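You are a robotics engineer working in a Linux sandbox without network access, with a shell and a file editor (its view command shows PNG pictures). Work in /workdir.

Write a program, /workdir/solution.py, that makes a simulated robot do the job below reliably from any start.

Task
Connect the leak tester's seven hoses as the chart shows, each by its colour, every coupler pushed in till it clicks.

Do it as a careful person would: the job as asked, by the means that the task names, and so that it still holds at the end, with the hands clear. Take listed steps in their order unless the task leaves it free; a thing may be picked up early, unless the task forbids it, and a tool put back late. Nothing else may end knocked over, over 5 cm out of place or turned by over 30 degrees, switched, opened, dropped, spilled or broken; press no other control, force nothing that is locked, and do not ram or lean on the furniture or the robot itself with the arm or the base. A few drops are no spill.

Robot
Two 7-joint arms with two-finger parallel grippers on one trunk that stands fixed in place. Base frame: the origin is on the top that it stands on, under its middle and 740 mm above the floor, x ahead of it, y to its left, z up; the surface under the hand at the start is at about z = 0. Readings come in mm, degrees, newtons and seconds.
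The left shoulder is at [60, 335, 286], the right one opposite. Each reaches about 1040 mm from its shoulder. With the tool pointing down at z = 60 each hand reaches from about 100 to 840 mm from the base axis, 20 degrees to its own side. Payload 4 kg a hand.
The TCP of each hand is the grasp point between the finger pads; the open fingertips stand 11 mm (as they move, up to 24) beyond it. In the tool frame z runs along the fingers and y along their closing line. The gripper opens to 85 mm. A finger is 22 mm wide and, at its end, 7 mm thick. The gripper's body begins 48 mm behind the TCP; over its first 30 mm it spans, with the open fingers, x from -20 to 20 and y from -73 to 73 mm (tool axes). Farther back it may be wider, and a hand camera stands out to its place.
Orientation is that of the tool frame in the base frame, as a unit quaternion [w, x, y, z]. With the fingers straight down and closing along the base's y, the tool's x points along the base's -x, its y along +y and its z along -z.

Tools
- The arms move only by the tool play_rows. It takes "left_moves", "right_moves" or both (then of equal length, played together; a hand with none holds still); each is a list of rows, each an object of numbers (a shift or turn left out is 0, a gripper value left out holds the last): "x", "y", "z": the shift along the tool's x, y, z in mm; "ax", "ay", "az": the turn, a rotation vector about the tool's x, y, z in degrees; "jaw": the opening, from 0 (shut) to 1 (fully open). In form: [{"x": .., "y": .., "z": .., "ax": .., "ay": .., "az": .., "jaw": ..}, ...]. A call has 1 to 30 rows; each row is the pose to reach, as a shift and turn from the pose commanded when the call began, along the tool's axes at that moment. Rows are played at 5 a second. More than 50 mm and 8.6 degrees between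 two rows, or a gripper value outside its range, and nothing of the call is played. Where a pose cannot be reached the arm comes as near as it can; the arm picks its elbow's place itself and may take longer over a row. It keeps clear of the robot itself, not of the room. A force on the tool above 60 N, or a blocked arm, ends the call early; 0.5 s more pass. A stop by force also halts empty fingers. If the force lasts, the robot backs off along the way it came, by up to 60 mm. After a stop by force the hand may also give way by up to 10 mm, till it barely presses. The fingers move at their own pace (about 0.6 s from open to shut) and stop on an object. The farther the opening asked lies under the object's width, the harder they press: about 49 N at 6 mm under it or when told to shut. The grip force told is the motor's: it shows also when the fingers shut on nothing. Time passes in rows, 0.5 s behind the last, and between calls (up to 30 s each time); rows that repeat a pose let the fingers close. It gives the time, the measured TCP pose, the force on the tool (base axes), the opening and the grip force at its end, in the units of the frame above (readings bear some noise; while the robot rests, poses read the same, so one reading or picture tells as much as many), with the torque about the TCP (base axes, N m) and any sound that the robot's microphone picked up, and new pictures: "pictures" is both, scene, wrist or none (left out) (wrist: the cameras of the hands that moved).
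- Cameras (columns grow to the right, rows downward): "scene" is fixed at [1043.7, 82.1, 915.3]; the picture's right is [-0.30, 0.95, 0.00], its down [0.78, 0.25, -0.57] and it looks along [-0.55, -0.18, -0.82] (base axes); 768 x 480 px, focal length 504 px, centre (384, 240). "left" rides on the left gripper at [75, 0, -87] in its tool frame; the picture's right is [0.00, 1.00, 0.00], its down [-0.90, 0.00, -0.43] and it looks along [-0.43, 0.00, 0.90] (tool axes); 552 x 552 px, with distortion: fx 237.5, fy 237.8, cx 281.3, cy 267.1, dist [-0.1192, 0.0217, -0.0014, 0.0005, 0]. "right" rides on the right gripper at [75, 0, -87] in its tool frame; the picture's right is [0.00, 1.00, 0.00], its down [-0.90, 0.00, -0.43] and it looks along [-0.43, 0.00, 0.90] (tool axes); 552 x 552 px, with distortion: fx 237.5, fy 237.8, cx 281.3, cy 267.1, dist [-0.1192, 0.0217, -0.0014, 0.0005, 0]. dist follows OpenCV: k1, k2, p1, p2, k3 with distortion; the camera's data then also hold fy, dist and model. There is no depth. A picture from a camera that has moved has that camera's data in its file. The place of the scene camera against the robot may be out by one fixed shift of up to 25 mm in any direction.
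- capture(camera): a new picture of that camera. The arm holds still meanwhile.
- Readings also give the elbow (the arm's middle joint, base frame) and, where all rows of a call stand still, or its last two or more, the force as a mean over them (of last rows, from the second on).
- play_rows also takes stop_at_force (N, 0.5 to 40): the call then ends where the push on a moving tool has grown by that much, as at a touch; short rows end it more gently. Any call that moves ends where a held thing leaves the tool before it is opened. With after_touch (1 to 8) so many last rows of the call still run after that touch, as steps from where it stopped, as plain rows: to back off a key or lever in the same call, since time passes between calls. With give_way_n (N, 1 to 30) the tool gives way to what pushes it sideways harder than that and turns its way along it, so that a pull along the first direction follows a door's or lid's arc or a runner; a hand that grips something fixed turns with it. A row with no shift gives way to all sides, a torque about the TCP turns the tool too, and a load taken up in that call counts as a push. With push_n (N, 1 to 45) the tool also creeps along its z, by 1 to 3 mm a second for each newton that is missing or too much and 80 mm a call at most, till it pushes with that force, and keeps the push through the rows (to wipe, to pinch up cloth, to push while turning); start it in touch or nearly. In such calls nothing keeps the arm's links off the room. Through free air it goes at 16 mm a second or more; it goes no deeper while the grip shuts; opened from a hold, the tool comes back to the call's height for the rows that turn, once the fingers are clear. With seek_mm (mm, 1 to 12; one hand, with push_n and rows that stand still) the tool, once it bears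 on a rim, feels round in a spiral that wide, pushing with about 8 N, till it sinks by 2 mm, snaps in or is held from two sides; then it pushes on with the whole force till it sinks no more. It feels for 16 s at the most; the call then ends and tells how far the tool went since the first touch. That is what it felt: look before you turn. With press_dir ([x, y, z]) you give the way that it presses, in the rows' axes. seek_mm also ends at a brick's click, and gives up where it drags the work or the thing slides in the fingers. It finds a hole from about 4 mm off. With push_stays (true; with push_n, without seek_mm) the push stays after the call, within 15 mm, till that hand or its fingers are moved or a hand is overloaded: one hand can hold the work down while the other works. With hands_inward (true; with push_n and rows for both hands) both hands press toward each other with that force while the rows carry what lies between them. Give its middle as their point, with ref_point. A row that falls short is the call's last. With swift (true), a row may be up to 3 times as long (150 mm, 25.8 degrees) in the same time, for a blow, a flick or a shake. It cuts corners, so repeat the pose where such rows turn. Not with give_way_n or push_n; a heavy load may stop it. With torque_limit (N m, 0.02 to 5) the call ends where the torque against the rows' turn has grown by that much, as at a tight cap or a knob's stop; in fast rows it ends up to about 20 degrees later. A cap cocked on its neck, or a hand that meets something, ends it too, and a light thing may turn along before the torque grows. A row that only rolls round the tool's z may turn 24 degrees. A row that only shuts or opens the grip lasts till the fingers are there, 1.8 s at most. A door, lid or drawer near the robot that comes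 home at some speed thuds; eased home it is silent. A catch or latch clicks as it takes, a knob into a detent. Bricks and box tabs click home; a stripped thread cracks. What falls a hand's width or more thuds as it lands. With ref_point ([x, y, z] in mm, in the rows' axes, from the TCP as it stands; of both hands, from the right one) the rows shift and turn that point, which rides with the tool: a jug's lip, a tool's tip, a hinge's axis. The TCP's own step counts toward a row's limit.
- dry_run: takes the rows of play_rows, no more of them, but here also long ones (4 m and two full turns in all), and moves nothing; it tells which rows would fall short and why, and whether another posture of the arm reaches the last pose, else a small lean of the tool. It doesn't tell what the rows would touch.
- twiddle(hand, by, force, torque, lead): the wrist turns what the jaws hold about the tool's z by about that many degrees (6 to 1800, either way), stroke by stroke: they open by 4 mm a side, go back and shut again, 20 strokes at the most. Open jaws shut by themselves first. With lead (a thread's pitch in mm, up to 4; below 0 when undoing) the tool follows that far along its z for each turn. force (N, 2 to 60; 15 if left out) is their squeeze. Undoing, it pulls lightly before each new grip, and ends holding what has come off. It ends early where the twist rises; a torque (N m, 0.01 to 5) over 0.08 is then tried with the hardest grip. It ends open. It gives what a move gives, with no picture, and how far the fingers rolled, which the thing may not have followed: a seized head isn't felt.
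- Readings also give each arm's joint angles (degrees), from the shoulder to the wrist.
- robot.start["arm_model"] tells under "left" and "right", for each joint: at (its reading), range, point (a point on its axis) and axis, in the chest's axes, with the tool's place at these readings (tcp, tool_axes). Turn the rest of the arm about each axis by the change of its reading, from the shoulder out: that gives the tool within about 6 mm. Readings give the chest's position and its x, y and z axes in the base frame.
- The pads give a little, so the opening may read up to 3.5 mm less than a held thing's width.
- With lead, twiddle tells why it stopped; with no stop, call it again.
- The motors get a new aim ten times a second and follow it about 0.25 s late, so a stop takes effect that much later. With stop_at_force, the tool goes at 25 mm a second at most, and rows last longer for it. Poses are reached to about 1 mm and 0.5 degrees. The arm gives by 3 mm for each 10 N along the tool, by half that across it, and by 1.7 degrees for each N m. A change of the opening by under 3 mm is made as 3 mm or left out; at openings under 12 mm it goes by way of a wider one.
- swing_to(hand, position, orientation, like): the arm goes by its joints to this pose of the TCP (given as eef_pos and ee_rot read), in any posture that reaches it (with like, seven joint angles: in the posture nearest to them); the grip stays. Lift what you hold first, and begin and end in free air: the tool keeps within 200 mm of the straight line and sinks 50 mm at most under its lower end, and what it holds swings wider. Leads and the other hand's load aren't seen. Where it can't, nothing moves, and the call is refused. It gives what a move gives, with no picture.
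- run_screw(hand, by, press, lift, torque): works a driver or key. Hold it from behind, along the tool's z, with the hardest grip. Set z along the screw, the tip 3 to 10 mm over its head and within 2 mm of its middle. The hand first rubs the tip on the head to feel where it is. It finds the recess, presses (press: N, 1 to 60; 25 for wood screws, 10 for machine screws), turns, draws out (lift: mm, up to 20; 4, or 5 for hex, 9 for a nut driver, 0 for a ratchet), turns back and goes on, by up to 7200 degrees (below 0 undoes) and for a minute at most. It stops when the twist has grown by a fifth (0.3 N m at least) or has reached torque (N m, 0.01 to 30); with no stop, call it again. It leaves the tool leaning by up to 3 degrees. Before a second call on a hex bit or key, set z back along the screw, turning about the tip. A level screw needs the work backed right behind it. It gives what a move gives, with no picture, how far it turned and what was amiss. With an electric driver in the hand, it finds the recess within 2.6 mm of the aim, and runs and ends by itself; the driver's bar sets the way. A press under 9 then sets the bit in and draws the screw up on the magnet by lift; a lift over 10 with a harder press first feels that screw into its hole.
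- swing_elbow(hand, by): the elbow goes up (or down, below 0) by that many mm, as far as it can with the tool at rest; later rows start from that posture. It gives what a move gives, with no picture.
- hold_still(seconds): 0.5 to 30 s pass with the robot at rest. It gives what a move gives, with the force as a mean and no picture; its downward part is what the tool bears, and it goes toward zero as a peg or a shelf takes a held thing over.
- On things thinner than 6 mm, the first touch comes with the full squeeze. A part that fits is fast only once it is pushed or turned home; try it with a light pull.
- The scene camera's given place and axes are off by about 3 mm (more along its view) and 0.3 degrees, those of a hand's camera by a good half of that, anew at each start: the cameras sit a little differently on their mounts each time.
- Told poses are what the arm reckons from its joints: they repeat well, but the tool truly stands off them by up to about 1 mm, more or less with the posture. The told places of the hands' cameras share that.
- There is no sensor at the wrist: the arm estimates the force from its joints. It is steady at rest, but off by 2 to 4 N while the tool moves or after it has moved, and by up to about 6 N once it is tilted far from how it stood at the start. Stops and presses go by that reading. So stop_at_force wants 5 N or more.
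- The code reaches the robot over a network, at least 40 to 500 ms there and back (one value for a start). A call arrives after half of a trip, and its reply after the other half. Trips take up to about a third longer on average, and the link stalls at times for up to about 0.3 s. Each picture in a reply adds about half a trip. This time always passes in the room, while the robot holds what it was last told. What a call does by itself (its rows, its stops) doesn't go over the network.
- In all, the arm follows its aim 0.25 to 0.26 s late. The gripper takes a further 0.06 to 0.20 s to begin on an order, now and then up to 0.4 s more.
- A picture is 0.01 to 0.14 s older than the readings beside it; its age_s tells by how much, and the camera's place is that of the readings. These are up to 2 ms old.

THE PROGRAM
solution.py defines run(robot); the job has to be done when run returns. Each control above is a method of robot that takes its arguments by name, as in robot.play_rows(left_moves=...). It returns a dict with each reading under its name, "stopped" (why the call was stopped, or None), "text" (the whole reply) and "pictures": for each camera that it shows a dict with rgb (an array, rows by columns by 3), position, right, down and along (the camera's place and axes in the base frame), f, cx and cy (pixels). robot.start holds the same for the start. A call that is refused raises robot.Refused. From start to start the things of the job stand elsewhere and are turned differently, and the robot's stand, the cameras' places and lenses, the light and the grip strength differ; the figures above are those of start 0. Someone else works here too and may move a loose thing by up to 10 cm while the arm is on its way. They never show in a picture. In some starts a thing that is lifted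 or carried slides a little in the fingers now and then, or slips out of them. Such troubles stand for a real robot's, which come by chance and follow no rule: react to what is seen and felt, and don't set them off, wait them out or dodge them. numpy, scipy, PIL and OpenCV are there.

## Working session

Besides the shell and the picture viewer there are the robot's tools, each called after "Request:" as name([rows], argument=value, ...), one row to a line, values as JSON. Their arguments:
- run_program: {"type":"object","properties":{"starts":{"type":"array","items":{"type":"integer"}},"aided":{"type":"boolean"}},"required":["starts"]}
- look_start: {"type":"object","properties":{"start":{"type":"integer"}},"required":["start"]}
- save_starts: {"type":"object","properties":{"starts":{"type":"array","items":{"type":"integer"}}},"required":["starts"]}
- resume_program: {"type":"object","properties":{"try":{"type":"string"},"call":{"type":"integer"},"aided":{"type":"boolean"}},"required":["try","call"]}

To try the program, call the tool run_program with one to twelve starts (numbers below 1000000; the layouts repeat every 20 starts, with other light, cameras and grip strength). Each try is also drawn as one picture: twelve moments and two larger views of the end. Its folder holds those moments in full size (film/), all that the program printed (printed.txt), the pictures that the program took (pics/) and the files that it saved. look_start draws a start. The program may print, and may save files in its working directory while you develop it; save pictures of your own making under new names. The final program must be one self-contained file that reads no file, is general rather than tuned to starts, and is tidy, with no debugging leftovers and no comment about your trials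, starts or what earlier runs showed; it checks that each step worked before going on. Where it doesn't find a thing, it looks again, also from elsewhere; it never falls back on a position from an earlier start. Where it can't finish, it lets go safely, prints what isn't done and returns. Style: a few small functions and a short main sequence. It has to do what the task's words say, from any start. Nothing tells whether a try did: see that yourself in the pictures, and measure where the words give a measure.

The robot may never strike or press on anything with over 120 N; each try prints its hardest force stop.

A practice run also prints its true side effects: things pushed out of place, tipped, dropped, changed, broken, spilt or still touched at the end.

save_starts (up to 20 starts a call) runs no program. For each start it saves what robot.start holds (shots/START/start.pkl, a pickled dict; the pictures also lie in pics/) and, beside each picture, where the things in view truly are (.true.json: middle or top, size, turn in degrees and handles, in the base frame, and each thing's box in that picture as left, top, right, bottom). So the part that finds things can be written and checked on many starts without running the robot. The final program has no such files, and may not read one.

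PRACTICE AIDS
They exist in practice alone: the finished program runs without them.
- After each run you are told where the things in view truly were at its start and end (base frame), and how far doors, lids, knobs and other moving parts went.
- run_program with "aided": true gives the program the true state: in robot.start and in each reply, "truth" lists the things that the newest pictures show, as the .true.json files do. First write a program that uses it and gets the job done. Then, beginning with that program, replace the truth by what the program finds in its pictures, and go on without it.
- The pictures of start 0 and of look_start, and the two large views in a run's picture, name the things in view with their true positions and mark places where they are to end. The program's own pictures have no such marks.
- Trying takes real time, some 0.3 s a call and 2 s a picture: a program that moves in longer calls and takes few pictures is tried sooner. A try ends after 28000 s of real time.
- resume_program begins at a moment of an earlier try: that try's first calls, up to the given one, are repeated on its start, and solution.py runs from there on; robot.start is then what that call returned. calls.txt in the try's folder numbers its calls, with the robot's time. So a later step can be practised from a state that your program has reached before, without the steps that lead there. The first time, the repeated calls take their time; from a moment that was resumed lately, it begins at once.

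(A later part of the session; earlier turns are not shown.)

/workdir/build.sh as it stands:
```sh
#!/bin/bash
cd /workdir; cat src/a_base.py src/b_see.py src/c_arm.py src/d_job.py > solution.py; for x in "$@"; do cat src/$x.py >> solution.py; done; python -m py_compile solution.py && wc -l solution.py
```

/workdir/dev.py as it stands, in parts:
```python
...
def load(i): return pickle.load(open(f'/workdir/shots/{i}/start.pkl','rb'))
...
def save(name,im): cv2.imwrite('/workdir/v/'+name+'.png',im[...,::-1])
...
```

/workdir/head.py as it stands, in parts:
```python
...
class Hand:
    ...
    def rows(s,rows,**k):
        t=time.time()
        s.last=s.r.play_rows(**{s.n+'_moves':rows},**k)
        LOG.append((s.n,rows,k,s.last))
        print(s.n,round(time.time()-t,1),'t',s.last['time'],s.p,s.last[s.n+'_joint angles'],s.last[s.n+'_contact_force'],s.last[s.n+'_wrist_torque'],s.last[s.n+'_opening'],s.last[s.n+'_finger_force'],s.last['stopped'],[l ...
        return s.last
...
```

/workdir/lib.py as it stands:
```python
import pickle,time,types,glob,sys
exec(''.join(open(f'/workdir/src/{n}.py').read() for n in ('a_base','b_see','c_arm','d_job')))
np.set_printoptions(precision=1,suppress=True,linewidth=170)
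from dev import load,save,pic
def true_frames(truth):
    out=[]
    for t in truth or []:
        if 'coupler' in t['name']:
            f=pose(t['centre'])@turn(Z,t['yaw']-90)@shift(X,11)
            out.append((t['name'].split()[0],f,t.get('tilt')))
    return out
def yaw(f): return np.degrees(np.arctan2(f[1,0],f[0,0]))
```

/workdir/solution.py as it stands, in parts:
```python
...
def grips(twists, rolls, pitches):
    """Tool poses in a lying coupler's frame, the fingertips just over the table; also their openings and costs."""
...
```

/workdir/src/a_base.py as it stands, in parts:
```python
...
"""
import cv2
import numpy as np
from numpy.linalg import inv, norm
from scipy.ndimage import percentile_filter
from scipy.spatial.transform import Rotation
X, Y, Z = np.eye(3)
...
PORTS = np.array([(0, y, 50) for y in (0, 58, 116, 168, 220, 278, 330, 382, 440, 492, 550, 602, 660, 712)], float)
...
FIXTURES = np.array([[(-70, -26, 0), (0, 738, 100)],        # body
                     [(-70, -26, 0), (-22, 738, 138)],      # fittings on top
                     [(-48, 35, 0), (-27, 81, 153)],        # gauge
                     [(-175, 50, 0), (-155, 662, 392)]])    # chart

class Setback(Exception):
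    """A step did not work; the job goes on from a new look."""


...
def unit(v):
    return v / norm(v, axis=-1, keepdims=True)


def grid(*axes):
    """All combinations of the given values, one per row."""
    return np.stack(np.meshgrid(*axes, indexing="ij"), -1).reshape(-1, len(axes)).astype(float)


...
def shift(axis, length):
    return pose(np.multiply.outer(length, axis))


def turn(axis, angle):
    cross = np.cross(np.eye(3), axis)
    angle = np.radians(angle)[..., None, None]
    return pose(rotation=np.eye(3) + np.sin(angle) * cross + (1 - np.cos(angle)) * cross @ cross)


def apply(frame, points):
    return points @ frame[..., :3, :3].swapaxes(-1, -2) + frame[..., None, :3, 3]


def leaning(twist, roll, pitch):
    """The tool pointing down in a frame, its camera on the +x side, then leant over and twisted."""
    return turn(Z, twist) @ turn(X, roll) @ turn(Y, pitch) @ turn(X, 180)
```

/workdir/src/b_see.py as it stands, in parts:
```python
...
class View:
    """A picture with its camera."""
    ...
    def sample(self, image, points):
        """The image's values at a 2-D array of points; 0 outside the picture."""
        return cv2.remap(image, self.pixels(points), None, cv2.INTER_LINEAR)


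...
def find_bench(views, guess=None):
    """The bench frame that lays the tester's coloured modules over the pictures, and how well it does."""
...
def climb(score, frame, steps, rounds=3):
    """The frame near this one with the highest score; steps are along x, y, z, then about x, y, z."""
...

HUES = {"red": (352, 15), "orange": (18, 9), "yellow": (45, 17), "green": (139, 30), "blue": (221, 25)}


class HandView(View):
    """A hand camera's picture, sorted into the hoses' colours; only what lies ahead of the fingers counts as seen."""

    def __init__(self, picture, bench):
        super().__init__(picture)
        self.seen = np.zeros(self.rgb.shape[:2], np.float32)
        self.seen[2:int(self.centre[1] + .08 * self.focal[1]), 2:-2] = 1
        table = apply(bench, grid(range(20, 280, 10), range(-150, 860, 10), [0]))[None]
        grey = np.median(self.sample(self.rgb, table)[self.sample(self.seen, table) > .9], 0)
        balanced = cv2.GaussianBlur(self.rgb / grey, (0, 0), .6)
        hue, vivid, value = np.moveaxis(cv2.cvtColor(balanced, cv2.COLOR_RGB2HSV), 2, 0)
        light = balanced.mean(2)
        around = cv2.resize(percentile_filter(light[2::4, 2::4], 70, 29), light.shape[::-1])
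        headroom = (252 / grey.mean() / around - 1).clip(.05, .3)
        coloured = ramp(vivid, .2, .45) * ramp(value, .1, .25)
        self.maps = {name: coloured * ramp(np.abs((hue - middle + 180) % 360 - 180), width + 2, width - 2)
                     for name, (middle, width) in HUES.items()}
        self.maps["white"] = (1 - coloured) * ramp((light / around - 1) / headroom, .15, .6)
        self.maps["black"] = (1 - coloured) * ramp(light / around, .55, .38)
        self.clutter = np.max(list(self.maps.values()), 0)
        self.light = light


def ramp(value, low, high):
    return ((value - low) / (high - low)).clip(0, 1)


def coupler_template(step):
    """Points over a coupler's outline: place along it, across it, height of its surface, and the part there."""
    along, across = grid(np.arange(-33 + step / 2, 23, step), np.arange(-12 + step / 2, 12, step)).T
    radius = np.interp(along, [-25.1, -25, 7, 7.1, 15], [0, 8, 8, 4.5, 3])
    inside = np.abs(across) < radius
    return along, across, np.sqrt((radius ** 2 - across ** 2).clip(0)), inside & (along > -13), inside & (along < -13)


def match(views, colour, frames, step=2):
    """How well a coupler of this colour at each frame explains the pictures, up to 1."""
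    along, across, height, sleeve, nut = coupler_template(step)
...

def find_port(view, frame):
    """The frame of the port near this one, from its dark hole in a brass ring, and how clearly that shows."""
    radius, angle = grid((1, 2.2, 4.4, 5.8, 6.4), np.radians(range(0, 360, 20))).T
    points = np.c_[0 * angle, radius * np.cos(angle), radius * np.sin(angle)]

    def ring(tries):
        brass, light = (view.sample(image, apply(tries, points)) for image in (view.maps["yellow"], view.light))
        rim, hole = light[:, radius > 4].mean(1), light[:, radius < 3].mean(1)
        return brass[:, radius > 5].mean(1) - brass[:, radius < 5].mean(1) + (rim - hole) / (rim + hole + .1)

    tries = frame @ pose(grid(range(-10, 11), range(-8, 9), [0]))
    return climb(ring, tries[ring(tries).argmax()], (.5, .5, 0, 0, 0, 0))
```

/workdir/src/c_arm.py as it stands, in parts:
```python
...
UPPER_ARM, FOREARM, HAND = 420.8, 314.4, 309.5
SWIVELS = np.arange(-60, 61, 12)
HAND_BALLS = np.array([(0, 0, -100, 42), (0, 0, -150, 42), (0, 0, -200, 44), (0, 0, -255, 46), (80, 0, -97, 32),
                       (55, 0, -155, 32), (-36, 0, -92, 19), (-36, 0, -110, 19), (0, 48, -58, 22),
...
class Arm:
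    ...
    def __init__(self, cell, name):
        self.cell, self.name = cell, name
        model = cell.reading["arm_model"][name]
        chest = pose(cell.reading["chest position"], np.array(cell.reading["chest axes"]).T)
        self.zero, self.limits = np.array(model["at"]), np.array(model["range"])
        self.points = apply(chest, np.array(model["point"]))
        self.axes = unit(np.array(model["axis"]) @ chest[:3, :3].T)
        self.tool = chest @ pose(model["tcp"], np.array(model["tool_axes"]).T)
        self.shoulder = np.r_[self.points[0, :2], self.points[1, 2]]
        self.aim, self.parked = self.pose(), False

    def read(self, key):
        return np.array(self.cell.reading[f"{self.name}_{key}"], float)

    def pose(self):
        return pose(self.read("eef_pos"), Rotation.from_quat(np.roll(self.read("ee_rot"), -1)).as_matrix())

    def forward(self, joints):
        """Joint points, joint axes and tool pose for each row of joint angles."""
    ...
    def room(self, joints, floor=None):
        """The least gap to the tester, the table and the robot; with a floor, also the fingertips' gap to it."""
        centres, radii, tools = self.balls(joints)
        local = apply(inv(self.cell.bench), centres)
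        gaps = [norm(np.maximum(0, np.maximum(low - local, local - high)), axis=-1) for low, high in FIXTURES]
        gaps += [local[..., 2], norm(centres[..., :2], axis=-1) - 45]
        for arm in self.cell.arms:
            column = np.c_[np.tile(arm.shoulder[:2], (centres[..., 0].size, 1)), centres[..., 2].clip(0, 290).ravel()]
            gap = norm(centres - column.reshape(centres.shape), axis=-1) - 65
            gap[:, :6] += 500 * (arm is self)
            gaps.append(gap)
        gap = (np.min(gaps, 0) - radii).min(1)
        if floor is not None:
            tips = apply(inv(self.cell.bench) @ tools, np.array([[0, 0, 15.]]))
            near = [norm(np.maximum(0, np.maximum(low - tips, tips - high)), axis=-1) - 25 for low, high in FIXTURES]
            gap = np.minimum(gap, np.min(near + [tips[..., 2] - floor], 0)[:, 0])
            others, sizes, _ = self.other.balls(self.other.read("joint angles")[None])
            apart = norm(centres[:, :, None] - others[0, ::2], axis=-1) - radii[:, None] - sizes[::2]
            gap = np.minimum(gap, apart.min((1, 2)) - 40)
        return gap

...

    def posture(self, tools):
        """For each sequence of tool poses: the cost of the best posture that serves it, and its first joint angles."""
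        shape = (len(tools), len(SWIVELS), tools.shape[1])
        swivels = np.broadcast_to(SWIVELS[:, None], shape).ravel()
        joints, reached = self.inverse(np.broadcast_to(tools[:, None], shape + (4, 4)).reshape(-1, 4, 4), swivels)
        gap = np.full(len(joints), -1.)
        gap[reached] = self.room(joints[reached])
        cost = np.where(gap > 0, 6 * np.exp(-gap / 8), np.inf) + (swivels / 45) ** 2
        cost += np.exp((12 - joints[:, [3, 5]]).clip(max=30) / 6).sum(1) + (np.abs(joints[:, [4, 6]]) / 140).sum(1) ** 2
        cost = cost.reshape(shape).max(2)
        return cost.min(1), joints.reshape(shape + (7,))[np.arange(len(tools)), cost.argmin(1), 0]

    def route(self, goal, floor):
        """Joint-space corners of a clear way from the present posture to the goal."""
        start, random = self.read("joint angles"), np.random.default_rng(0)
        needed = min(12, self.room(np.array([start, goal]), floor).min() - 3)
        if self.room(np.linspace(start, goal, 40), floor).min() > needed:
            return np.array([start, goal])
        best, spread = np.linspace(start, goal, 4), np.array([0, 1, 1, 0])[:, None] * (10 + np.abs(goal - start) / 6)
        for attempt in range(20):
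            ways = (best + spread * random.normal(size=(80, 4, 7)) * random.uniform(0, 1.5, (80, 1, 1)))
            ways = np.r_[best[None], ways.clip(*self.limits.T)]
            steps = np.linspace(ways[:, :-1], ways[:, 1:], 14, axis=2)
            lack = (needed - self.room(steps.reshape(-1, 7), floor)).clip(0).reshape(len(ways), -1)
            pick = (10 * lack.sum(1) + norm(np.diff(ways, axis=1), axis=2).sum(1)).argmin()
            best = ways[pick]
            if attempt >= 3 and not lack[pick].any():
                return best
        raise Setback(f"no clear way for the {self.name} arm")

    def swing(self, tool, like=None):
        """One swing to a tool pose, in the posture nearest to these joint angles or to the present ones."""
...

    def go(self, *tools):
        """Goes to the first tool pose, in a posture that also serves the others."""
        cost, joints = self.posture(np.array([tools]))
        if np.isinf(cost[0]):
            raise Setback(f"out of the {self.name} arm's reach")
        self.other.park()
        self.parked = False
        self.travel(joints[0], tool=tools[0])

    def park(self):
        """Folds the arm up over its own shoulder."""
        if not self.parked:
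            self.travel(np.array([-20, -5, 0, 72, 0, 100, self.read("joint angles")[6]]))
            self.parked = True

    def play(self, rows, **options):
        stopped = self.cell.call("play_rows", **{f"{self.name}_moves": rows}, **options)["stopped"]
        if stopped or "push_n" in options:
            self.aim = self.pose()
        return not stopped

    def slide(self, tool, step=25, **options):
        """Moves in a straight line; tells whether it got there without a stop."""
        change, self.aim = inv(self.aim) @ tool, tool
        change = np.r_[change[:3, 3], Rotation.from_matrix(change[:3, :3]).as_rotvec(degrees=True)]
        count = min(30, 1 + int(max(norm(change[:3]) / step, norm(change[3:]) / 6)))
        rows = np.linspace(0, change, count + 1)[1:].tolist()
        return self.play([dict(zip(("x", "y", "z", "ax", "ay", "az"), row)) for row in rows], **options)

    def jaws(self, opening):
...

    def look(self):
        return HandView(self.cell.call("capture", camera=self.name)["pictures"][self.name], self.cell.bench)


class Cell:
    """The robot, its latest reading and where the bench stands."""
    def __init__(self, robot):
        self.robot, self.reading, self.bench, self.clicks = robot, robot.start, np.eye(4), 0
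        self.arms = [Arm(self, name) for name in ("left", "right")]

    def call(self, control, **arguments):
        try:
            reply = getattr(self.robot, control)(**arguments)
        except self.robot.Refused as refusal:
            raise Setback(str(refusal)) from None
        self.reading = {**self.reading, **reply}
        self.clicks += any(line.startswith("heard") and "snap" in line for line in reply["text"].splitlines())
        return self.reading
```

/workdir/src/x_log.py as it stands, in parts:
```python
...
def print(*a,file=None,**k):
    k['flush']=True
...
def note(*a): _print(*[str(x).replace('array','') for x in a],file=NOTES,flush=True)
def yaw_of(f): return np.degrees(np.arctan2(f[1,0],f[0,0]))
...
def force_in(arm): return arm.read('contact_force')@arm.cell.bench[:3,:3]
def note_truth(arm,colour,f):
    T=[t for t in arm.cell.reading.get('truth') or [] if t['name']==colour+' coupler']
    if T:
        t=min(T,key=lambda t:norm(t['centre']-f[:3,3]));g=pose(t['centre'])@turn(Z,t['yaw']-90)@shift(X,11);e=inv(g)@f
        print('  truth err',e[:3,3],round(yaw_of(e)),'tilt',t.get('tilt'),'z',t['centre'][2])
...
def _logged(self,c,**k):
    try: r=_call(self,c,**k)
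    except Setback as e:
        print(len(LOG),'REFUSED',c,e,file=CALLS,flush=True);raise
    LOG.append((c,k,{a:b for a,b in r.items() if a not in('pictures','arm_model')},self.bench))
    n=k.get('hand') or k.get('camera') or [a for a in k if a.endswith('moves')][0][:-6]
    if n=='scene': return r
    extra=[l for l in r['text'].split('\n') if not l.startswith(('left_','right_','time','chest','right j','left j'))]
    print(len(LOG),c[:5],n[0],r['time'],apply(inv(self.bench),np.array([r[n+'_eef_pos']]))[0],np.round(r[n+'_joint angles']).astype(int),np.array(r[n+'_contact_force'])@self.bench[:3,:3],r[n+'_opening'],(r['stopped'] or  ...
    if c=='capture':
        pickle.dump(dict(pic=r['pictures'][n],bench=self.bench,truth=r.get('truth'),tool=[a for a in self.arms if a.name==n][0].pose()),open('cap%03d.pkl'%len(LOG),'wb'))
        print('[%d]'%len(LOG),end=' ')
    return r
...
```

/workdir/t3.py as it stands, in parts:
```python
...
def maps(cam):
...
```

View /workdir/v/a.png

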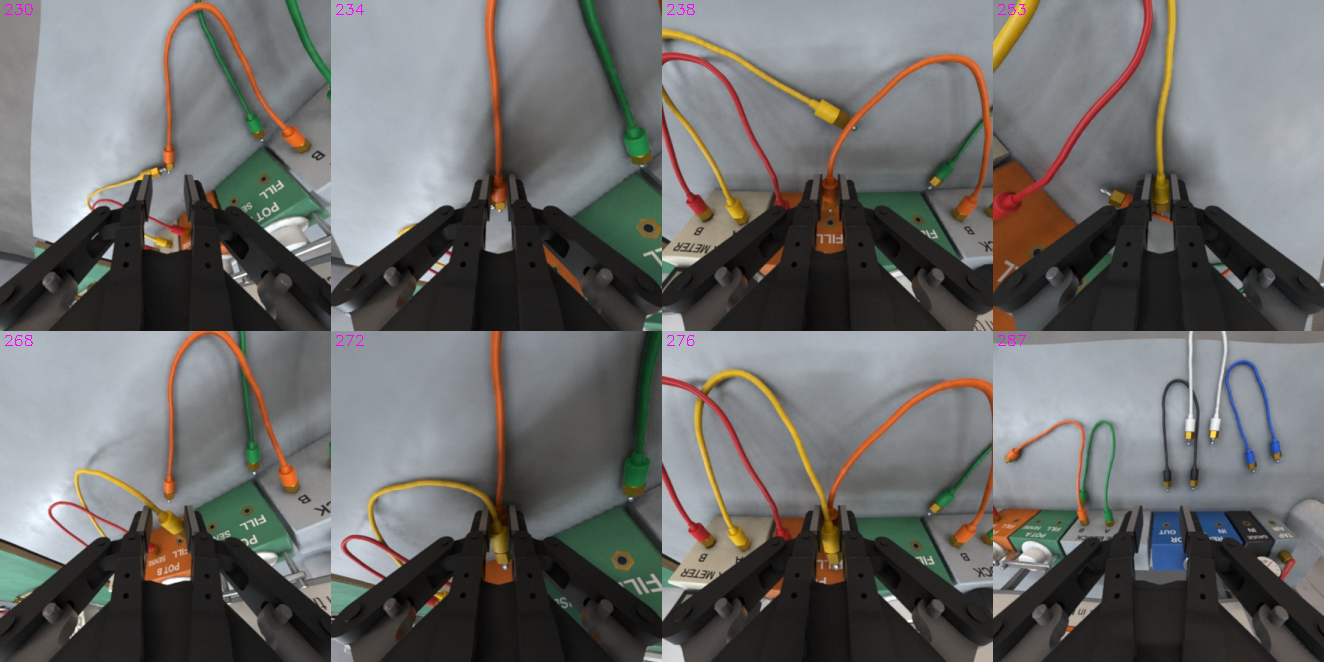

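```bash
cd /workdir; mkdir -p old; cp -r src old/src_v1; python - <<'EOF'
s=open('src/b_see.py').read()
head=s[:s.index('HUES = ')]
new='''HUES = {"red": (352, 15), "orange": (18, 9), "yellow": (45, 17), "green": (139, 30), "blue": (221, 25)}


def ramp(value, low, high):
    return ((value - low) / (high - low)).clip(0, 1)


class HandView(View):
    """A hand camera's picture, sorted into the hoses' colours; only what lies ahead of the fingers counts as seen."""

    def __init__(self, picture, bench):
        super().__init__(picture)
        self.seen = np.zeros(self.rgb.shape[:2], np.float32)
        self.seen[2:int(self.centre[1] + .08 * self.focal[1]), 2:-2] = 1
        table = apply(bench, grid(range(20, 280, 10), range(-150, 860, 10), [0]))[None]
        grey = np.median(self.sample(self.rgb, table)[self.sample(self.seen, table) > .9], 0)
        balanced = cv2.GaussianBlur(self.rgb / grey, (0, 0), .6)
        hue, vivid, value = np.moveaxis(cv2.cvtColor(balanced, cv2.COLOR_RGB2HSV), 2, 0)
        self.light = light = balanced.mean(2)
        around = cv2.resize(percentile_filter(light[2::4, 2::4], 70, 29), light.shape[::-1])
        headroom = (252 / grey.mean() / around - 1).clip(.05, .3)
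        coloured = ramp(vivid, .2, .45) * ramp(value, .1, .25)
        self.maps = {name: coloured * ramp(np.abs((hue - middle + 180) % 360 - 180), width + 2, width - 2)
                     for name, (middle, width) in HUES.items()}
        self.maps["white"] = (1 - coloured) * ramp((light / around - 1) / headroom, .15, .6)
        self.maps["black"] = (1 - coloured) * ramp(light / around, .55, .38)
        glint = cv2.morphologyEx(light, cv2.MORPH_TOPHAT, np.ones((7, 7))) / around
        self.maps["steel"] = (1 - coloured) * ramp(glint, .1, .2)


def occupied(views, points):
    """How surely something is at each point: all the pictures show the same colour there."""
    layers = [view.sample(np.dstack(list(view.maps.values())) * view.seen[..., None], points) for view in views]
    return np.min(layers, 0).max(-1)


def match(views, colour, frames, step=2):
    """How well a coupler of this colour at each frame explains the pictures, up to 1."""
    along, across = grid(np.arange(-33 + step / 2, 23, step), np.arange(-12 + step / 2, 12, step)).T
    radius = np.interp(along, [-25.1, -25, 7, 7.1, 15], [0, 8, 8, 4.5, 3])
    height = np.sqrt((radius ** 2 - across ** 2).clip(0))
    sleeve, nut, unlike = (height > 0) & (along > -13), (height > 0) & (along < -13), colour != "yellow"
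    own = np.where(sleeve, 1, np.where(nut, -.5 * unlike, -.6)) / sleeve.sum()
    brass = np.where(nut, 1, np.where(sleeve, -.5 * unlike, -.6 * (along < -10))) / nut.sum()
    scores, origin, axis = [], frames[:, None, :3, 3], frames[:, None, :3, 0]
    for view in views:
        side = unit(np.cross(view.pose[:3, 3] - origin, axis))
        points = origin + along[:, None] * axis + across[:, None] * side + height[:, None] * np.cross(axis, side)
        shown = view.sample(np.dstack([view.maps[colour] * view.seen, view.maps["yellow"] * view.seen]), points)
        scores.append(np.sqrt((shown[..., 0] @ own).clip(0) * (shown[..., 1] @ brass).clip(0)))
    return np.mean(scores, 0) ** (1 if unlike else 2)


def fit_coupler(views, colour, frame):
    """The best frame near this one and its score; flat on the table, unless the pictures say otherwise."""
    score = partial(match, views, colour)
    free, free_score = climb(score, frame, (2, 2, 4, 0, 8, 6))
    flat = pose(np.r_[free[:2, 3], AXIS_HEIGHT]) @ turn(Z, np.degrees(np.arctan2(free[1, 0], free[0, 0])))
    flat, flat_score = climb(score, flat, (1, 1, 0, 0, 0, 3))
    note("    fit", colour, round(free[2, 3], 1), round(np.degrees(np.arcsin(free[2, 0]))), round(free_score, 2), round(flat_score, 2))
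    return (flat, flat_score) if flat_score > .9 * free_score or free[2, 3] < AXIS_HEIGHT else (free, free_score)


def find_couplers(views, bench, colour):
    """The frames of this colour's couplers, from two pictures."""
    axes = range(10, 310, 4), range(-200, 920, 4), range(8, 80, 6)
    spots, blobs = apply(bench, grid(*axes)).reshape(len(axes[0]), -1, 3), []
    for view in views:
        own, brass = view.maps[colour] * view.seen, cv2.blur(view.maps["yellow"], (7, 7))
        blob = (cv2.blur(own, (9, 9)) - .7 * cv2.blur(own, (31, 31))) * cv2.dilate(brass, np.ones((29, 29)))
        blobs.append(view.sample(blob, spots).reshape(*map(len, axes)))
    blobs = np.min(blobs, 0)
    peaks = np.argsort(-blobs * (blobs == maximum_filter(blobs, (3, 3, 1))), axis=None)[:60]
    frames = pose(spots.reshape(-1, 3)[peaks])[:, None] @ turn(Z, np.arange(0, 360, 15.)) @ shift(X, 3)
    frames = frames.reshape(-1, 4, 4)
    scores, fits, found = match(views, colour, frames, 4), [], []
    while len(fits) < 5 and scores.max() > .12:
        first = frames[scores.argmax()]
        fits.append(fit_coupler(views, colour, first))
        scores[(norm((frames - first)[:, :2, 3], axis=1) < 15) & (frames[:, :3, 0] @ first[:3, 0] > 0)] = 0
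    for frame, score in sorted(fits, key=lambda fit: -fit[1]):
        if score > .3 and all(norm((frame - other)[:3] @ (-9, 0, 0, 1)) > 15 for other in found):
            found.append(frame)
    return found[:2]


def off_centre(view, frame):
    """How far to the side the camera shows the middle between the fingers that hold a coupler at this frame."""
    points = apply(frame, grid(np.arange(-12, 18, .25), np.arange(-20, 20.1, .25), [5])).reshape(-1, 161, 3)
    patch = cv2.GaussianBlur(view.sample(view.rgb, points), (0, 0), 2)
    edges = norm(np.gradient(np.sqrt(patch + 10), axis=1), axis=2)
    edges = edges.clip(0, np.percentile(edges, 92))
    edges -= edges.mean()
    strips = {fold / 4: edges[:, 20 + fold:141 + fold] for fold in range(-20, 21)}
    return max(strips, key=lambda fold: (strips[fold] * strips[fold][:, ::-1]).sum())


'''
tail=s[s.index('def find_port'):].replace('range(-10, 11), range(-8, 9)','range(-13, 14), range(-9, 10)')
open('src/b_see.py','w').write(head+new+tail)

s=open('src/a_base.py').read()
s=s.replace('import cv2\n','from functools import partial\n\nimport cv2\n').replace('import percentile_filter','import maximum_filter, percentile_filter')
s=s.replace('''

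class Setback''','''
# The chart, in the order of work: each hose goes first into the port that no finished hose spans.
CHART = {13: "red", 11: "red", 9: "yellow", 12: "yellow", 7: "orange", 10: "orange", 6: "green", 8: "green",
         5: "black", 4: "black", 3: "white", 1: "white", 0: "blue", 2: "blue"}

AXIS_HEIGHT, NOSE, NIPPLE = 8, 37, 12     # of a coupler: axis over the table, tip ahead of the grip, travel till home
FINGERTIP, OPENING, HOVER, STANDOFF = 23.5, 30, 90, 22


class Setback''')
open('src/a_base.py','w').write(s)

s=open('src/c_arm.py').read()
s=s.replace('SWIVELS = np.arange(-60, 61, 12)\n','SWIVELS = np.arange(-60, 61, 7.5)\nTORQUES = np.array([39, 39, 39, 39, 9, 9, 9]) * 1000\n')
s=s.replace('''        self.aim, self.parked = self.pose(), False
''','''        self.aim, self.parked, self.squints = self.pose(), False, []
''')
s=s.replace('''        gaps = [norm(np.maximum(0, np.maximum(low - local, local - high)), axis=-1) for low, high in FIXTURES]
''','''        boxes = [*FIXTURES, *(PORTS[port] + [(0, -4, -4), (42, 4, 4)] for port in self.cell.plugged)]
        gaps = [norm(np.maximum(0, np.maximum(low - local, local - high)), axis=-1) for low, high in boxes]
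''')
s=s.replace('''    def posture(self, tools):
        """For each sequence of tool poses: the cost of the best posture that serves it, and its first joint angles."""
''','''    def strength(self, joints):
        """How hard the joints let the fingers push toward the tester."""
        points, axes, tools = self.forward(joints)
        levers = np.cross(axes, apply(tools, 17 * Z[None]) - points) @ self.cell.bench[:3, 0]
        return (TORQUES / np.abs(levers).clip(1)).min(1)

    def posture(self, tools, push=False):
        """For each sequence of tool poses: the cost of the best posture that serves it, and its first joint angles."""
''')
s=s.replace('''        cost = cost.reshape(shape).max(2)
''','''        cost = cost.reshape(shape).max(2)
        if push:
            cost += ((50 - self.strength(joints[shape[2] - 1::shape[2]])).clip(0) / 4).reshape(cost.shape) ** 2
''')
s=s.replace('''    def go(self, *tools):''','''    def go(self, *tools, push=False):''').replace('self.posture(np.array([tools]))','self.posture(np.array([tools]), push)')
s=s.replace('''    def slide(self, tool, step=25, **options):
        """Moves in a straight line; tells whether it got there without a stop."""''','''    def slide(self, tool, step=25, opening=None, **options):
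        """Moves in a straight line; tells whether it got there without a stop."""''')
s=s.replace('''        rows = np.linspace(0, change, count + 1)[1:].tolist()
        return self.play([dict(zip(("x", "y", "z", "ax", "ay", "az"), row)) for row in rows], **options)
''','''        rows = [dict(zip(("x", "y", "z", "ax", "ay", "az"), row)) for row in np.linspace(0, change, count + 1)[1:].tolist()]
        if opening is not None:
            rows[0]["jaw"] = opening / 85
        return self.play(rows, **options)
''')
s=s.replace('''        return HandView(self.cell.call("capture", camera=self.name)["pictures"][self.name], self.cell.bench)
''','''        """A picture, its camera set straight by what it has shown of the fingers so far."""
        view = HandView(self.cell.call("capture", camera=self.name)["pictures"][self.name], self.cell.bench)
        view.pose = view.pose @ shift(X, np.median(self.squints or [0]))
        return view
''')
s=s.replace('''        self.robot, self.reading, self.bench, self.clicks = robot, robot.start, np.eye(4), 0
''','''        self.robot, self.reading, self.bench = robot, robot.start, np.eye(4)
        self.plugged, self.clicks, self.pops = set(), 0, 0
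''')
s=s.replace('''        self.clicks += any(line.startswith("heard") and "snap" in line for line in reply["text"].splitlines())
''','''        heard = " ".join(line for line in reply["text"].splitlines() if line.startswith("heard"))
        self.clicks, self.pops = self.clicks + ("snap" in heard), self.pops + ("pop" in heard)
''')
open('src/c_arm.py','w').write(s)
EOF
cat > src/d_job.py <<'EOF'

# ---------------------------------------------------------------- planning

DIRECT = grid([0], (-4, 0, 4), (0, 5, 10, 15, 25, 35), [0])       # grips: twist, roll, pitch, place along the coupler
SHIFTING = grid((-30, 0, 30, 150, 180, 210), (-6, 0, 6), range(-50, 51, 10), (0, 30, 45))
IN_PORT = grid([0], range(-40, 41, 10), (0, 5, 10, 20, 30, 40), [0])


def grip_tools(frame, grips):
    """The tool poses for these grips on a coupler, the fingertips past its axis but clear of the table."""
    twist, roll, pitch, along = grips.T
    along = along - np.cos(np.radians(twist)) * np.sign(pitch) * (np.abs(pitch) - 10).clip(0) / 4
    tools = frame @ shift(X, along) @ leaning(twist, roll, pitch) @ shift(Z, 9 - FINGERTIP)
    lowest = apply(tools, grid((-11, 11), (-21, 21), [FINGERTIP]))[..., 2].min(1)
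    return tools @ shift(Z, (1.2 - lowest).clip(0) / tools[:, 2, 2].clip(max=-.3))


def with_hover(tools):
    return np.stack([tools @ shift(Z, -HOVER), tools], -3)


def crowding(views, tools, opening):
    """From 0 to 1, how surely something lies where the fingertips would come down and shut."""
    x, side, part, up = grid(range(-12, 13, 2), (-1, 1), np.linspace(0, 1, 6), (2, 8)).T
    y = side * (11.5 + part * (np.reshape(opening, (-1, 1)) / 2 - 4))
    points = apply(tools, np.stack(np.broadcast_arrays(x, y, FINGERTIP - up), -1))
    return 1 - np.exp(-15 * occupied(views, points).mean(1))


def plan_plug(arm, port, holds):
    """For each way of holding: the cost of plugging into the port, and the best roll about the port's axis."""
    rolls = np.arange(-40, 41, 10.)
    ends = arm.cell.bench @ pose(PORTS[port] + [(NOSE + STANDOFF, 0, 35), (NOSE - NIPPLE, 0, 0)])
    tools = ends @ (turn(X, rolls)[:, None] @ holds[:, None, None])
    cost = arm.posture(tools.reshape(-1, 2, 4, 4), push=True)[0].reshape(len(holds), -1) + (rolls / 20) ** 2
    return cost.min(1), rolls[cost.argmin(1)]


def plan_grip(cell, views, frame, port, grips, daring):
    """The best of these grips: its cost, arm, tool pose and the grip itself. Daring varies the choice."""
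    tools, (twist, roll, pitch, along) = grip_tools(frame, grips), grips.T
    nudged = (tools[:, None] @ shift(X, np.array([-3., 0, 3]))).reshape(-1, 4, 4)
    cost = 16 * crowding(views, nudged, OPENING - 6).reshape(-1, 3).min(1) + daring * cell.random.random(len(grips))
    cost += 4 * np.sin(np.radians(twist)) ** 2 + (np.abs(twist) > 90) + np.abs(pitch - 10) / 12 + along / 15
    cost += (roll / (20 if grips is IN_PORT else 5)) ** 2
    costs = np.array([cost + arm.posture(with_hover(tools), grips is IN_PORT)[0] + 2 * arm.parked for arm in cell.arms])
    if grips is DIRECT:
        costs += [plan_plug(arm, port, inv(frame) @ tools)[0] for arm in cell.arms]
    arm, best = np.unravel_index(costs.argmin(), costs.shape)
    note("plan", len(grips), cell.arms[arm].name, costs.min(1), grips[best], "crowd", crowding(views, tools[best][None], OPENING - 6).round(2).tolist())
    return costs.min(), cell.arms[arm], tools[best], grips[best]


def plan_way_down(arm, views, tool):
    """How far to the side the shut fingers come down, so as to pass the hoses that hang over a coupler."""
    asides = np.array([-14., 14, -27, 27, -40, 40])
    tools = tool @ shift(Y, asides)
    column = apply(tools, grid(range(-12, 13, 4), range(-10, 11, 2), range(-45, 4, 4)))
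    cost = 100 * occupied(views, column).mean(1) + np.abs(asides) / 20
    cost += arm.posture(with_hover(tools @ shift(Z, -18)))[0].clip(max=20) / 4
    note("way down", cost)
    return asides[cost.argmin()]


def plan_lay_down(arm, views, hold, place, port):
    """The tool pose that lays the held coupler on a free spot from which it can be taken and plugged in."""
    cell, middle = arm.cell, PORTS[hose_ports(port), 1].mean()
    x, y, yaw = grid(range(70, 140, 20), middle + np.arange(-120, 121, 15), (-25, 0, 25)).T
    frames = cell.bench @ pose(np.c_[x, y, 0 * x + AXIS_HEIGHT]) @ turn(Z, yaw)
    around = apply(frames, grid(range(-36, 30, 4), range(-24, 25, 4), (-4, 2, 22, 38)))
    cost = 60 * occupied(views, around).mean(1) + 2 * views[0].sample(1 - views[0].seen, around).mean(1)
    cost += np.abs(y - (place[1] + PORTS[port, 1]) / 2) / 60 + np.abs(yaw) / 60 + np.abs(x - 90) / 60
    cost += arm.posture(with_hover(frames @ hold))[0]
    usual = inv(frames[0]) @ grip_tools(frames[0], grid([0], [0], (0, 10), [0]))
    cost += np.min([each.posture(with_hover(frames @ grip))[0] for each in cell.arms for grip in usual], 0)
    note("lay down", x[cost.argmin()], y[cost.argmin()], yaw[cost.argmin()], cost.min().round(1))
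    tool = frames[cost.argmin()] @ hold
    return shift(Z, max(0, 2 - apply(tool, grid((-11, 11), (-21, 21), [FINGERTIP]))[:, 2].min())) @ tool


# ---------------------------------------------------------------- looking for the work

def hose_ports(port):
    return sorted(each for each in CHART if CHART[each] == CHART[port])


def survey(cell, x, y):
    """Two pictures of the table round this spot, by the arm that gets there most easily."""
    twist, roll, pitch = grid((-30, 0, 30), range(-45, 46, 15), (-30, -15, 0, 15)).T
    spots = cell.bench @ pose([(x, y + 45, 0), (x, y - 45, 0)])
    tools = spots @ (leaning(twist, roll, pitch) @ shift(Z, -190))[:, None]
    costs = np.array([arm.posture(tools)[0] + (twist / 30) ** 2 + (roll / 15) ** 2 + (pitch / 20) ** 2
                      + 4 * arm.parked for arm in cell.arms])
    arm, best = np.unravel_index(costs.argmin(), costs.shape)
    arm, (first, second) = cell.arms[arm], tools[best]
    arm.go(first, second)
    view = arm.look()
    arm.swing(second)
    return [view, arm.look()]


def sits_in(cell, frame, port):
    """Whether a coupler at this frame is in the port, home or not."""
    local = inv(cell.bench @ pose(PORTS[port])) @ frame
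    return local[0, 3] < NOSE + 6 and norm(local[1:3, 3]) < 12 and local[0, 0] > .9


def find_end(cell, port):
    """The pictures and the frame of the coupler that is to go into this port."""
    low, high = hose_ports(port)
    other, middle = low + high - port, PORTS[[low, high], 1].mean()
    for x, y in ((55, middle - 10), (130, middle - 10), (70, middle - 170), (70, middle + 150)):
        views = survey(cell, x, np.clip(y, 0, 730))
        found = find_couplers(views, cell.bench, CHART[port])
        note_found(cell, CHART[port], found)
        ends = [frame for frame in found if not sits_in(cell, frame, other)]
        seated = [frame for frame in ends if sits_in(cell, frame, port)]
        if len(ends) == 2 and not seated:
            side = np.cross(ends[0][:3, 0] + ends[1][:3, 0], (ends[0] - ends[1])[:3, 3])[2]
            return views, ends[int((side > 0) != (port == high))]
        if ends:
            return views, (seated or ends)[0]
    raise Setback(f"no loose {CHART[port]} coupler in sight")


# ---------------------------------------------------------------- handling

def holding(arm):
    return arm.read("finger_force") > 15 and arm.read("opening") > 3


def take(arm, views, colour, frame, tool):
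    """Grips the coupler; gives the tool's pose in its frame, and whether that grip is fit for plugging."""
    aside = plan_way_down(arm, views, tool)
    arm.go(*with_hover(tool))
    arm.jaws(0)
    view = arm.look()
    tries = frame @ pose(grid(range(-10, 11, 2), range(-10, 11, 2), [0]))
    found, score = climb(partial(match, [view], colour), tries[match([view], colour, tries).argmax()], (1, 1, 0, 0, 0, 4))
    note("hover", (inv(frame) @ found)[:2, 3], round(yaw_of(inv(frame) @ found)), round(score, 2))
    note_truth(arm, colour, found)
    if score < .25:
        raise Setback(f"the {colour} coupler is no longer where it was")
    along, across, narrower = grid((-3, 0, 3), (-2, 0, 2), (0, 4, 8)).T
    tools = found @ shift(X, along) @ shift(Y, across) @ inv(frame) @ tool
    cost = 4 * crowding([view], tools, OPENING - narrower) + (along / 6) ** 2 + (np.abs(across) + narrower / 2) ** 2 / 25
    tool, opening = tools[cost.argmin()], OPENING - narrower[cost.argmin()]
    note("grip", along[cost.argmin()], across[cost.argmin()], opening, cost.min().round(2), "aside", aside)
    arm.swing(tool @ pose((0, aside, -62)))
    arm.slide(tool @ pose((0, aside, -18)), 5, stop_at_force=12)
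    short = (inv(arm.pose()) @ tool)[2, 3]
    if short < 21:
        arm.slide(tool @ shift(Z, -18), 8, opening)
        arm.slide(tool, 5, stop_at_force=12)
        short = (inv(arm.pose()) @ tool)[2, 3]
    if short > 6.5:
        raise Setback(f"something is in the way at the {colour} coupler")
    arm.jaws(0)
    note("shut", round(short, 1), arm.read("opening"))
    if not holding(arm) or arm.read("opening") > 18:
        raise Setback(f"the fingers did not shut on the {colour} coupler alone")
    across = arm.pose()[:3, 1]
    axis = unit(found[:3, 0] - (found[:3, 0] @ across) * across)
    origin = found[:3, 3] - ((found - arm.pose())[:3, 3] @ across) * across
    side = unit(np.cross(Z, axis))
    return inv(pose(origin, np.c_[axis, side, np.cross(axis, side)])) @ arm.pose(), short < 2.5 and arm.read("opening") > 13.5


def line_up(arm, port, hold):
    """Brings the held coupler in front of its port; gives the port's frame as seen past the coupler."""
    frame = arm.cell.bench @ pose(PORTS[port])
    arm.go(frame @ pose((NOSE + STANDOFF, 0, 35)) @ hold, frame @ shift(X, NOSE - NIPPLE) @ hold, push=True)
    for height in (0, 15):
        arm.swing(frame @ pose((NOSE + STANDOFF, 0, height)) @ hold)
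        if not holding(arm):
            raise Setback("the coupler has slipped out of the fingers")
        view = arm.look()
        held = pose((arm.pose() @ inv(hold))[:3, 3], frame[:3, :3]) @ turn(X, np.degrees(np.arctan2(-hold[2, 1], -hold[1, 1])))
        squint = off_centre(view, held)
        arm.squints.append(np.median(arm.squints or [0]) + squint)
        view.pose = view.pose @ shift(X, squint)
        found, score = find_port(view, frame)
        note("port", (inv(frame) @ found)[:2, 3], round(score, 2), "squint", arm.squints[-1], "strength", arm.strength(arm.read("joint angles")[None]))
        if score > .35:
            return found
    return frame


def depth_in(arm, frame, hold):
    return NOSE - (inv(frame) @ arm.pose() @ inv(hold))[0, 3]


def feel_for_hole(arm, frame, hold):
    """Touches the port's rim, then tries spots round its middle till the nipple goes deeper than that."""
    depths, start = [], -9
    for y, z in ((0, 6.5), (0, -1), (0, -4), (0, 2), (2.7, -1), (-2.7, -1), (0, -7), (0, 5)):
        arm.swing(frame @ pose((NOSE - start, y, z)) @ hold)
        arm.play([{}] * (5 if depths else 8), push_n=10, press_dir=(-hold[0, :3]).tolist())
        depths.append(depth_in(arm, frame, hold))
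        note("touch", y, z, *state(arm, frame, hold))
        start = min(depths) - 4
        if depths[-1] > min(depths) + 2:
            return True
    arm.swing(frame @ shift(X, NOSE + STANDOFF) @ hold)
    return False


def press(arm, frame, hold, clicks):
    """Pushes harder step by step till it clicks, giving way sideways and keeping the yielding wrist straight."""
    def straight(step):
        return pose((arm.pose() @ inv(hold))[:3, 3], frame[:3, :3]) @ pose(step) @ hold

    lead = 5 - depth_in(arm, frame, hold)
    for _ in range(12):
        force = arm.read("contact_force") @ frame[:3, :3]
        if arm.cell.clicks > clicks or force[0] > 48 or lead + 0 - 0 > 1e9:
            break
        advance = min(5, (54 - force[0]) / 3)
        if not arm.slide(arm.aim @ inv(arm.pose()) @ straight(np.r_[-advance, force[1:] / 5])):
            break
        note("press", *state(arm, frame, hold))
    arm.swing(straight((0, 0, 0)))
    note("relaxed", *state(arm, frame, hold))
    return arm.cell.clicks > clicks


def lay_down(arm, tool):
    arm.slide(shift(Z, max(0, 105 - arm.pose()[2, 3])) @ arm.aim)
    arm.go(shift(Z, 80) @ tool, tool)
    arm.slide(shift(Z, 25) @ tool)
    arm.slide(tool, 5, stop_at_force=20)


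def let_go(arm):
    """Opens the fingers, draws the hand back, and opens them fully so that nothing stays caught."""
    if holding(arm):
        arm.jaws(OPENING)
    arm.slide(arm.aim @ shift(Z, -max(0, min(80, 130 - arm.pose()[2, 3]))))
    arm.jaws(60)


def connect(cell, port, daring):
    """One try at a port: plugs its coupler in, or lays it where it can be taken better."""
    views, frame = find_end(cell, port)
    port_frame, seated, clicks = cell.bench @ pose(PORTS[port]), sits_in(cell, frame, port), cell.clicks
    if seated:
        frame = pose(np.r_[frame[:2, 3], port_frame[2, 3]], port_frame[:3, :3])
    cost, arm, tool, grip = plan_grip(cell, views, frame, port, IN_PORT if seated else DIRECT, daring)
    direct = True
    if cost > 16 and not seated:
        shifting = plan_grip(cell, views, frame, port, SHIFTING, daring)
        if shifting[0] + 14 < cost:
            (cost, arm, tool, grip), direct = shifting, False
    if np.isinf(cost):
        raise Setback(f"a {CHART[port]} coupler lies out of reach")
    try:
        hold, firm = take(arm, views, CHART[port], frame, tool)
        if not seated:
            arm.slide(shift(Z, max(25, 88 - frame[2, 3])) @ arm.aim)
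            if direct and firm and holding(arm):
                rolled = turn(X, plan_plug(arm, port, hold[None])[1][0]) @ hold
                port_frame = line_up(arm, port, rolled)
                seated = feel_for_hole(arm, port_frame, rolled) or cell.clicks > clicks
                hold = rolled if seated else hold
        if seated and press(arm, port_frame, hold, clicks):
            cell.plugged.add(port)
        elif not seated and holding(arm):
            lay_down(arm, plan_lay_down(arm, views, hold, apply(inv(cell.bench), frame[None, :3, 3])[0], port))
    finally:
        let_go(arm)


def run(robot):
    cell = Cell(robot)
    views = {name: View(picture) for name, picture in robot.start["pictures"].items()}
    cell.bench = find_bench(views.values())[0]
    cell.bench = find_bench([views["left"], views["right"]], cell.bench)[0]
    tries = dict.fromkeys(CHART, 0)
    for _ in range(ATTEMPTS):
        vacant = [port for port in CHART if port not in cell.plugged]
        if not vacant:
            break
        port = min(vacant, key=lambda port: tries[port] // 4)
        note("==", port, CHART[port], tries[port], cell.reading["time"])
        try:
            connect(cell, port, 2 * tries[port])
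        except Setback as setback:
            print(setback)
        tries[port] += 1
    for arm in cell.arms:
        arm.park()
    print("not connected:", [port for port in CHART if port not in cell.plugged], "tries", sum(tries.values()), "pops", cell.pops)
EOF
python - <<'EOF'
s=open('/workdir/src/d_job.py').read()
s=s.replace('''    lead = 5 - depth_in(arm, frame, hold)
    for _ in range(12):
        force = arm.read("contact_force") @ frame[:3, :3]
        if arm.cell.clicks > clicks or force[0] > 48 or lead + 0 - 0 > 1e9:
            break
        advance = min(5, (54 - force[0]) / 3)
''','''    aimed = depth_in(arm, frame, hold) + 5
    for _ in range(12):
        force = arm.read("contact_force") @ frame[:3, :3]
        if arm.cell.clicks > clicks or force[0] > 48 or aimed > depth_in(arm, frame, hold) + 30:
            break
        advance = min(4, (54 - force[0]) / 3)
        aimed += advance
''')
open('/workdir/src/d_job.py','w').write(s)
s=open('/workdir/src/c_arm.py').read()
s=s.replace("self.plugged, self.clicks, self.pops = set(), 0, 0","self.plugged, self.clicks, self.pops, self.random = set(), 0, 0, np.random.default_rng(0)")
s=s.replace('start, random = self.read("joint angles"), np.random.default_rng(0)','start, random = self.read("joint angles"), self.cell.random')
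open('/workdir/src/c_arm.py','w').write(s)
s=open('/workdir/src/x_log.py').read()
s=s.replace("def note_truth(arm,colour,f):","""ATTEMPTS=20
def state(arm,frame,hold):
    e=inv(frame)@arm.pose()@inv(hold)
    return 'depth %.1f'%(NOSE-e[0,3]),e[1:3,3],Rotation.from_matrix(e[:3,:3]).as_rotvec(degrees=True).round().astype(int)+0,'F',force_in(arm).round().astype(int),*[l[:60] for l in arm.cell.reading['text'].split('\\n') if l.startswith(('heard','stopped'))]
def note_found(cell,colour,found):
    B=inv(cell.bench)
    note('  found',*[f"{(B@f)[:3,3].round().astype(int)} yaw {yaw_of(B@f):.0f} tilt {np.degrees(np.arcsin(f[2,0])):.0f};" for f in found],
     'TRUE',*[f"{(B@pose(t['centre']))[:3,3].round().astype(int)} yaw {yaw_of(B@turn(Z,t['yaw']-90)):.0f} tilt {90-t.get('tilt',0)};" for t in cell.reading.get('truth') or [] if t['name']==colour+' coupler'])
def note_truth(arm,colour,f):""")
s=s.replace("""extra=[l for l in r['text'].split('\\n') if not l.startswith(('left_','right_','time','chest','right j','left j'))]""","""extra=[l for l in r['text'].split('\\n') if not l.startswith(('left_','right_','time','chest','right j','left j','stops so far'))]""")
open('/workdir/src/x_log.py','w').write(s)
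EOF
cat fake.py | head -60
```

```text
import solution as S, numpy as np, time
from dev import load
from scipy.spatial.transform import Rotation
class Fake:
    class Refused(Exception): pass
    def __init__(s,i): s.start=load(i)
    def swing_to(s,hand,position,orientation,like):
        return {hand+'_joint angles':like,hand+'_eef_pos':position,hand+'_ee_rot':orientation,'stopped':None,'time':0}
    def capture(s,camera): return {'pictures':s.start['pictures']}
import sys,os
os.chdir('/tmp')
for i in map(int,sys.argv[1:]):
    t=time.time();S.run(Fake(i));print(time.time()-t)
```

```bash
cd /workdir; python - <<'EOF'
s=open('/workdir/src/d_job.py').read()
s=s.replace("shift(Z, -18)","shift(Z, -POISE)").replace("pose((0, aside, -18))","pose((0, aside, -POISE))").replace("if short < 21:","if short < POISE + 3:")
s=s.replace("range(-45, 4, 4)","range(-48, 1, 4)")
a=s.index("        hold, firm = take(");b=s.index("    finally:\n        let_go")
s=s[:a]+'''        hold, firm = take(arm, views, CHART[port], frame, tool)
        if not seated:
            try:
                arm.slide(shift(Z, max(25, 88 - frame[2, 3])) @ arm.aim)
                if not (direct and firm):
                    raise Setback(f"the {CHART[port]} coupler needs another grip")
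                rolled = turn(X, plan_plug(arm, port, hold[None])[1][0]) @ hold
                port_frame = line_up(arm, port, rolled)
                feel_for_hole(arm, port_frame, rolled)
                hold = rolled
            except Setback:
                if holding(arm):
                    lay_down(arm, plan_lay_down(arm, views, hold, apply(inv(cell.bench), frame[None, :3, 3])[0], port))
                raise
        if not press(arm, port_frame, hold, clicks):
            raise Setback(f"the {CHART[port]} coupler has not clicked yet")
        cell.plugged.add(port)
'''+s[b:]
s=s.replace('''            return True
    arm.swing(frame @ shift(X, NOSE + STANDOFF) @ hold)
    return False
''','''            return
    arm.swing(frame @ shift(X, NOSE + STANDOFF) @ hold)
    raise Setback("the coupler does not find the hole")
''')
open('/workdir/src/d_job.py','w').write(s)
s=open('/workdir/src/a_base.py').read()
s=s.replace("FINGERTIP, OPENING, HOVER, STANDOFF = 23.5, 30, 90, 22","FINGERTIP, OPENING, HOVER, POISE, STANDOFF = 23.5, 30, 90, 22, 22")
open('/workdir/src/a_base.py','w').write(s)
EOF
./build.sh x_log; cat > q2.py <<'EOF'
from lib import *
def note(*a): print(*a)
import glob
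S=pickle.load(open('runs/010_start1/cap287.pkl','rb'))
v=HandView(S['pic'],S['bench']);t=time.time()
for c in ('black','white','orange'):
    print(c,[(inv(S['bench'])@f)[:3,3] for f in find_couplers([v,v],S['bench'],c)],time.time()-t)
out=[]
for r,k in (('010_start0',264),('010_start0',371),('010_start0',351),('010_start1',268),('010_start4',186),('011_start10',7)):
    try: S=pickle.load(open('runs/%s/cap%03d.pkl'%(r,k),'rb'))
    except Exception: continue
    v=HandView(S['pic'],S['bench']);im=v.rgb.copy();m=v.maps['steel'][...,None]
    out.append(np.vstack([im[170:300,170:400],(im*(1-m)+m*np.array([255,0,255]))[170:300,170:400]]))
save('a',cv2.resize(np.hstack(out),None,fx=1.4,fy=1.4).astype(np.uint8))
EOF
python q2.py
```

```text
803 solution.pyTraceback (most recent call last):
  File "/workdir/q2.py", line 7, in <module>
    print(c,[(inv(S['bench'])@f)[:3,3] for f in find_couplers([v,v],S['bench'],c)],time.time()-t)
                                                ~~~~~~~~~~~~~^^^^^^^^^^^^^^^^^^^^
  File "<string>", line 216, in find_couplers
  File "<string>", line 197, in fit_coupler
NameError: name 'note' is not defined. Did you mean: 'None'?
```

View /workdir/v/a.png

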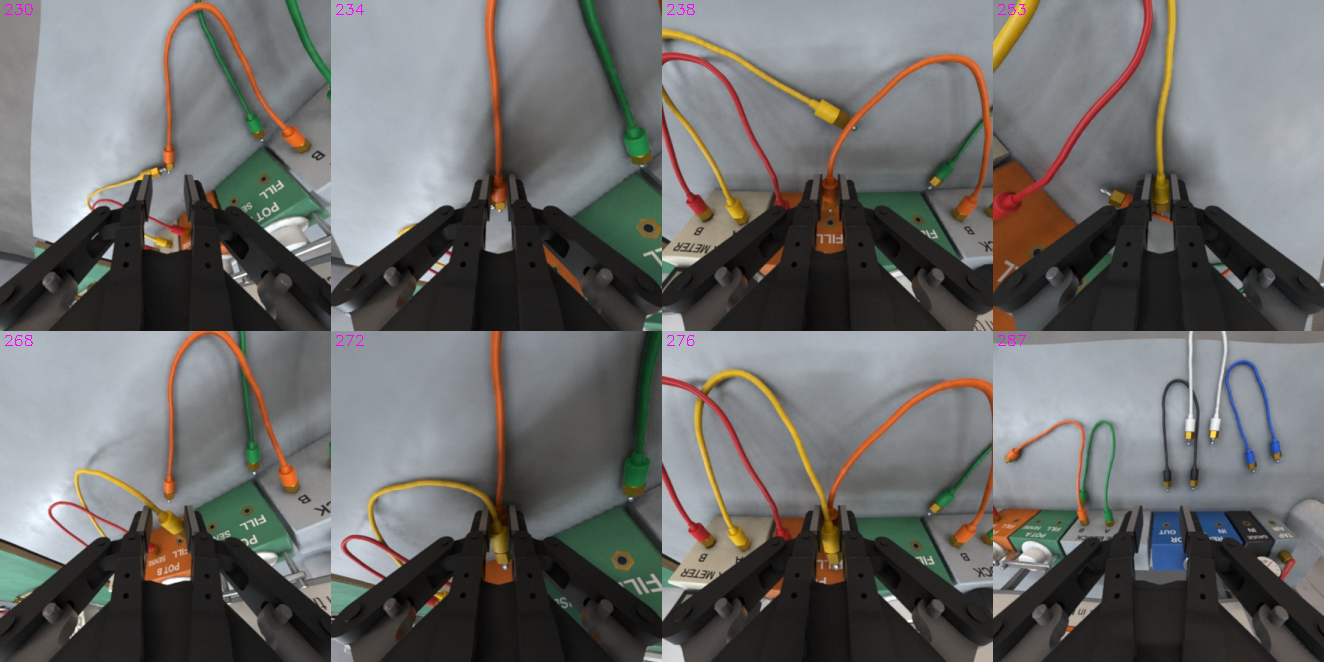

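```bash
cd /workdir; cat >> lib.py <<'EOF'
QUIET=[False]
def note(*a):
    if not QUIET[0]: print(*[str(x).replace('array','') for x in a])
yaw_of=yaw
def cap(run,k): return pickle.load(open('/workdir/runs/%s/cap%03d.pkl'%(run,k),'rb'))
def hv(run,k):
    S=cap(run,k);return HandView(S['pic'],S['bench'])
EOF
sed -i '/^def note/d' q2.py; python q2.py | grep -v fit
```

```text
black [array([ 89.4, 166.2,   8. ]), array([ 87. , 218.2,   8. ])] 0.6113195419311523
white [array([177.4, 137.2,   8. ]), array([175.4, 180.5,   8. ])] 1.0045788288116455
orange [array([134.2, 529. ,   8. ])] 1.6081905364990234
```

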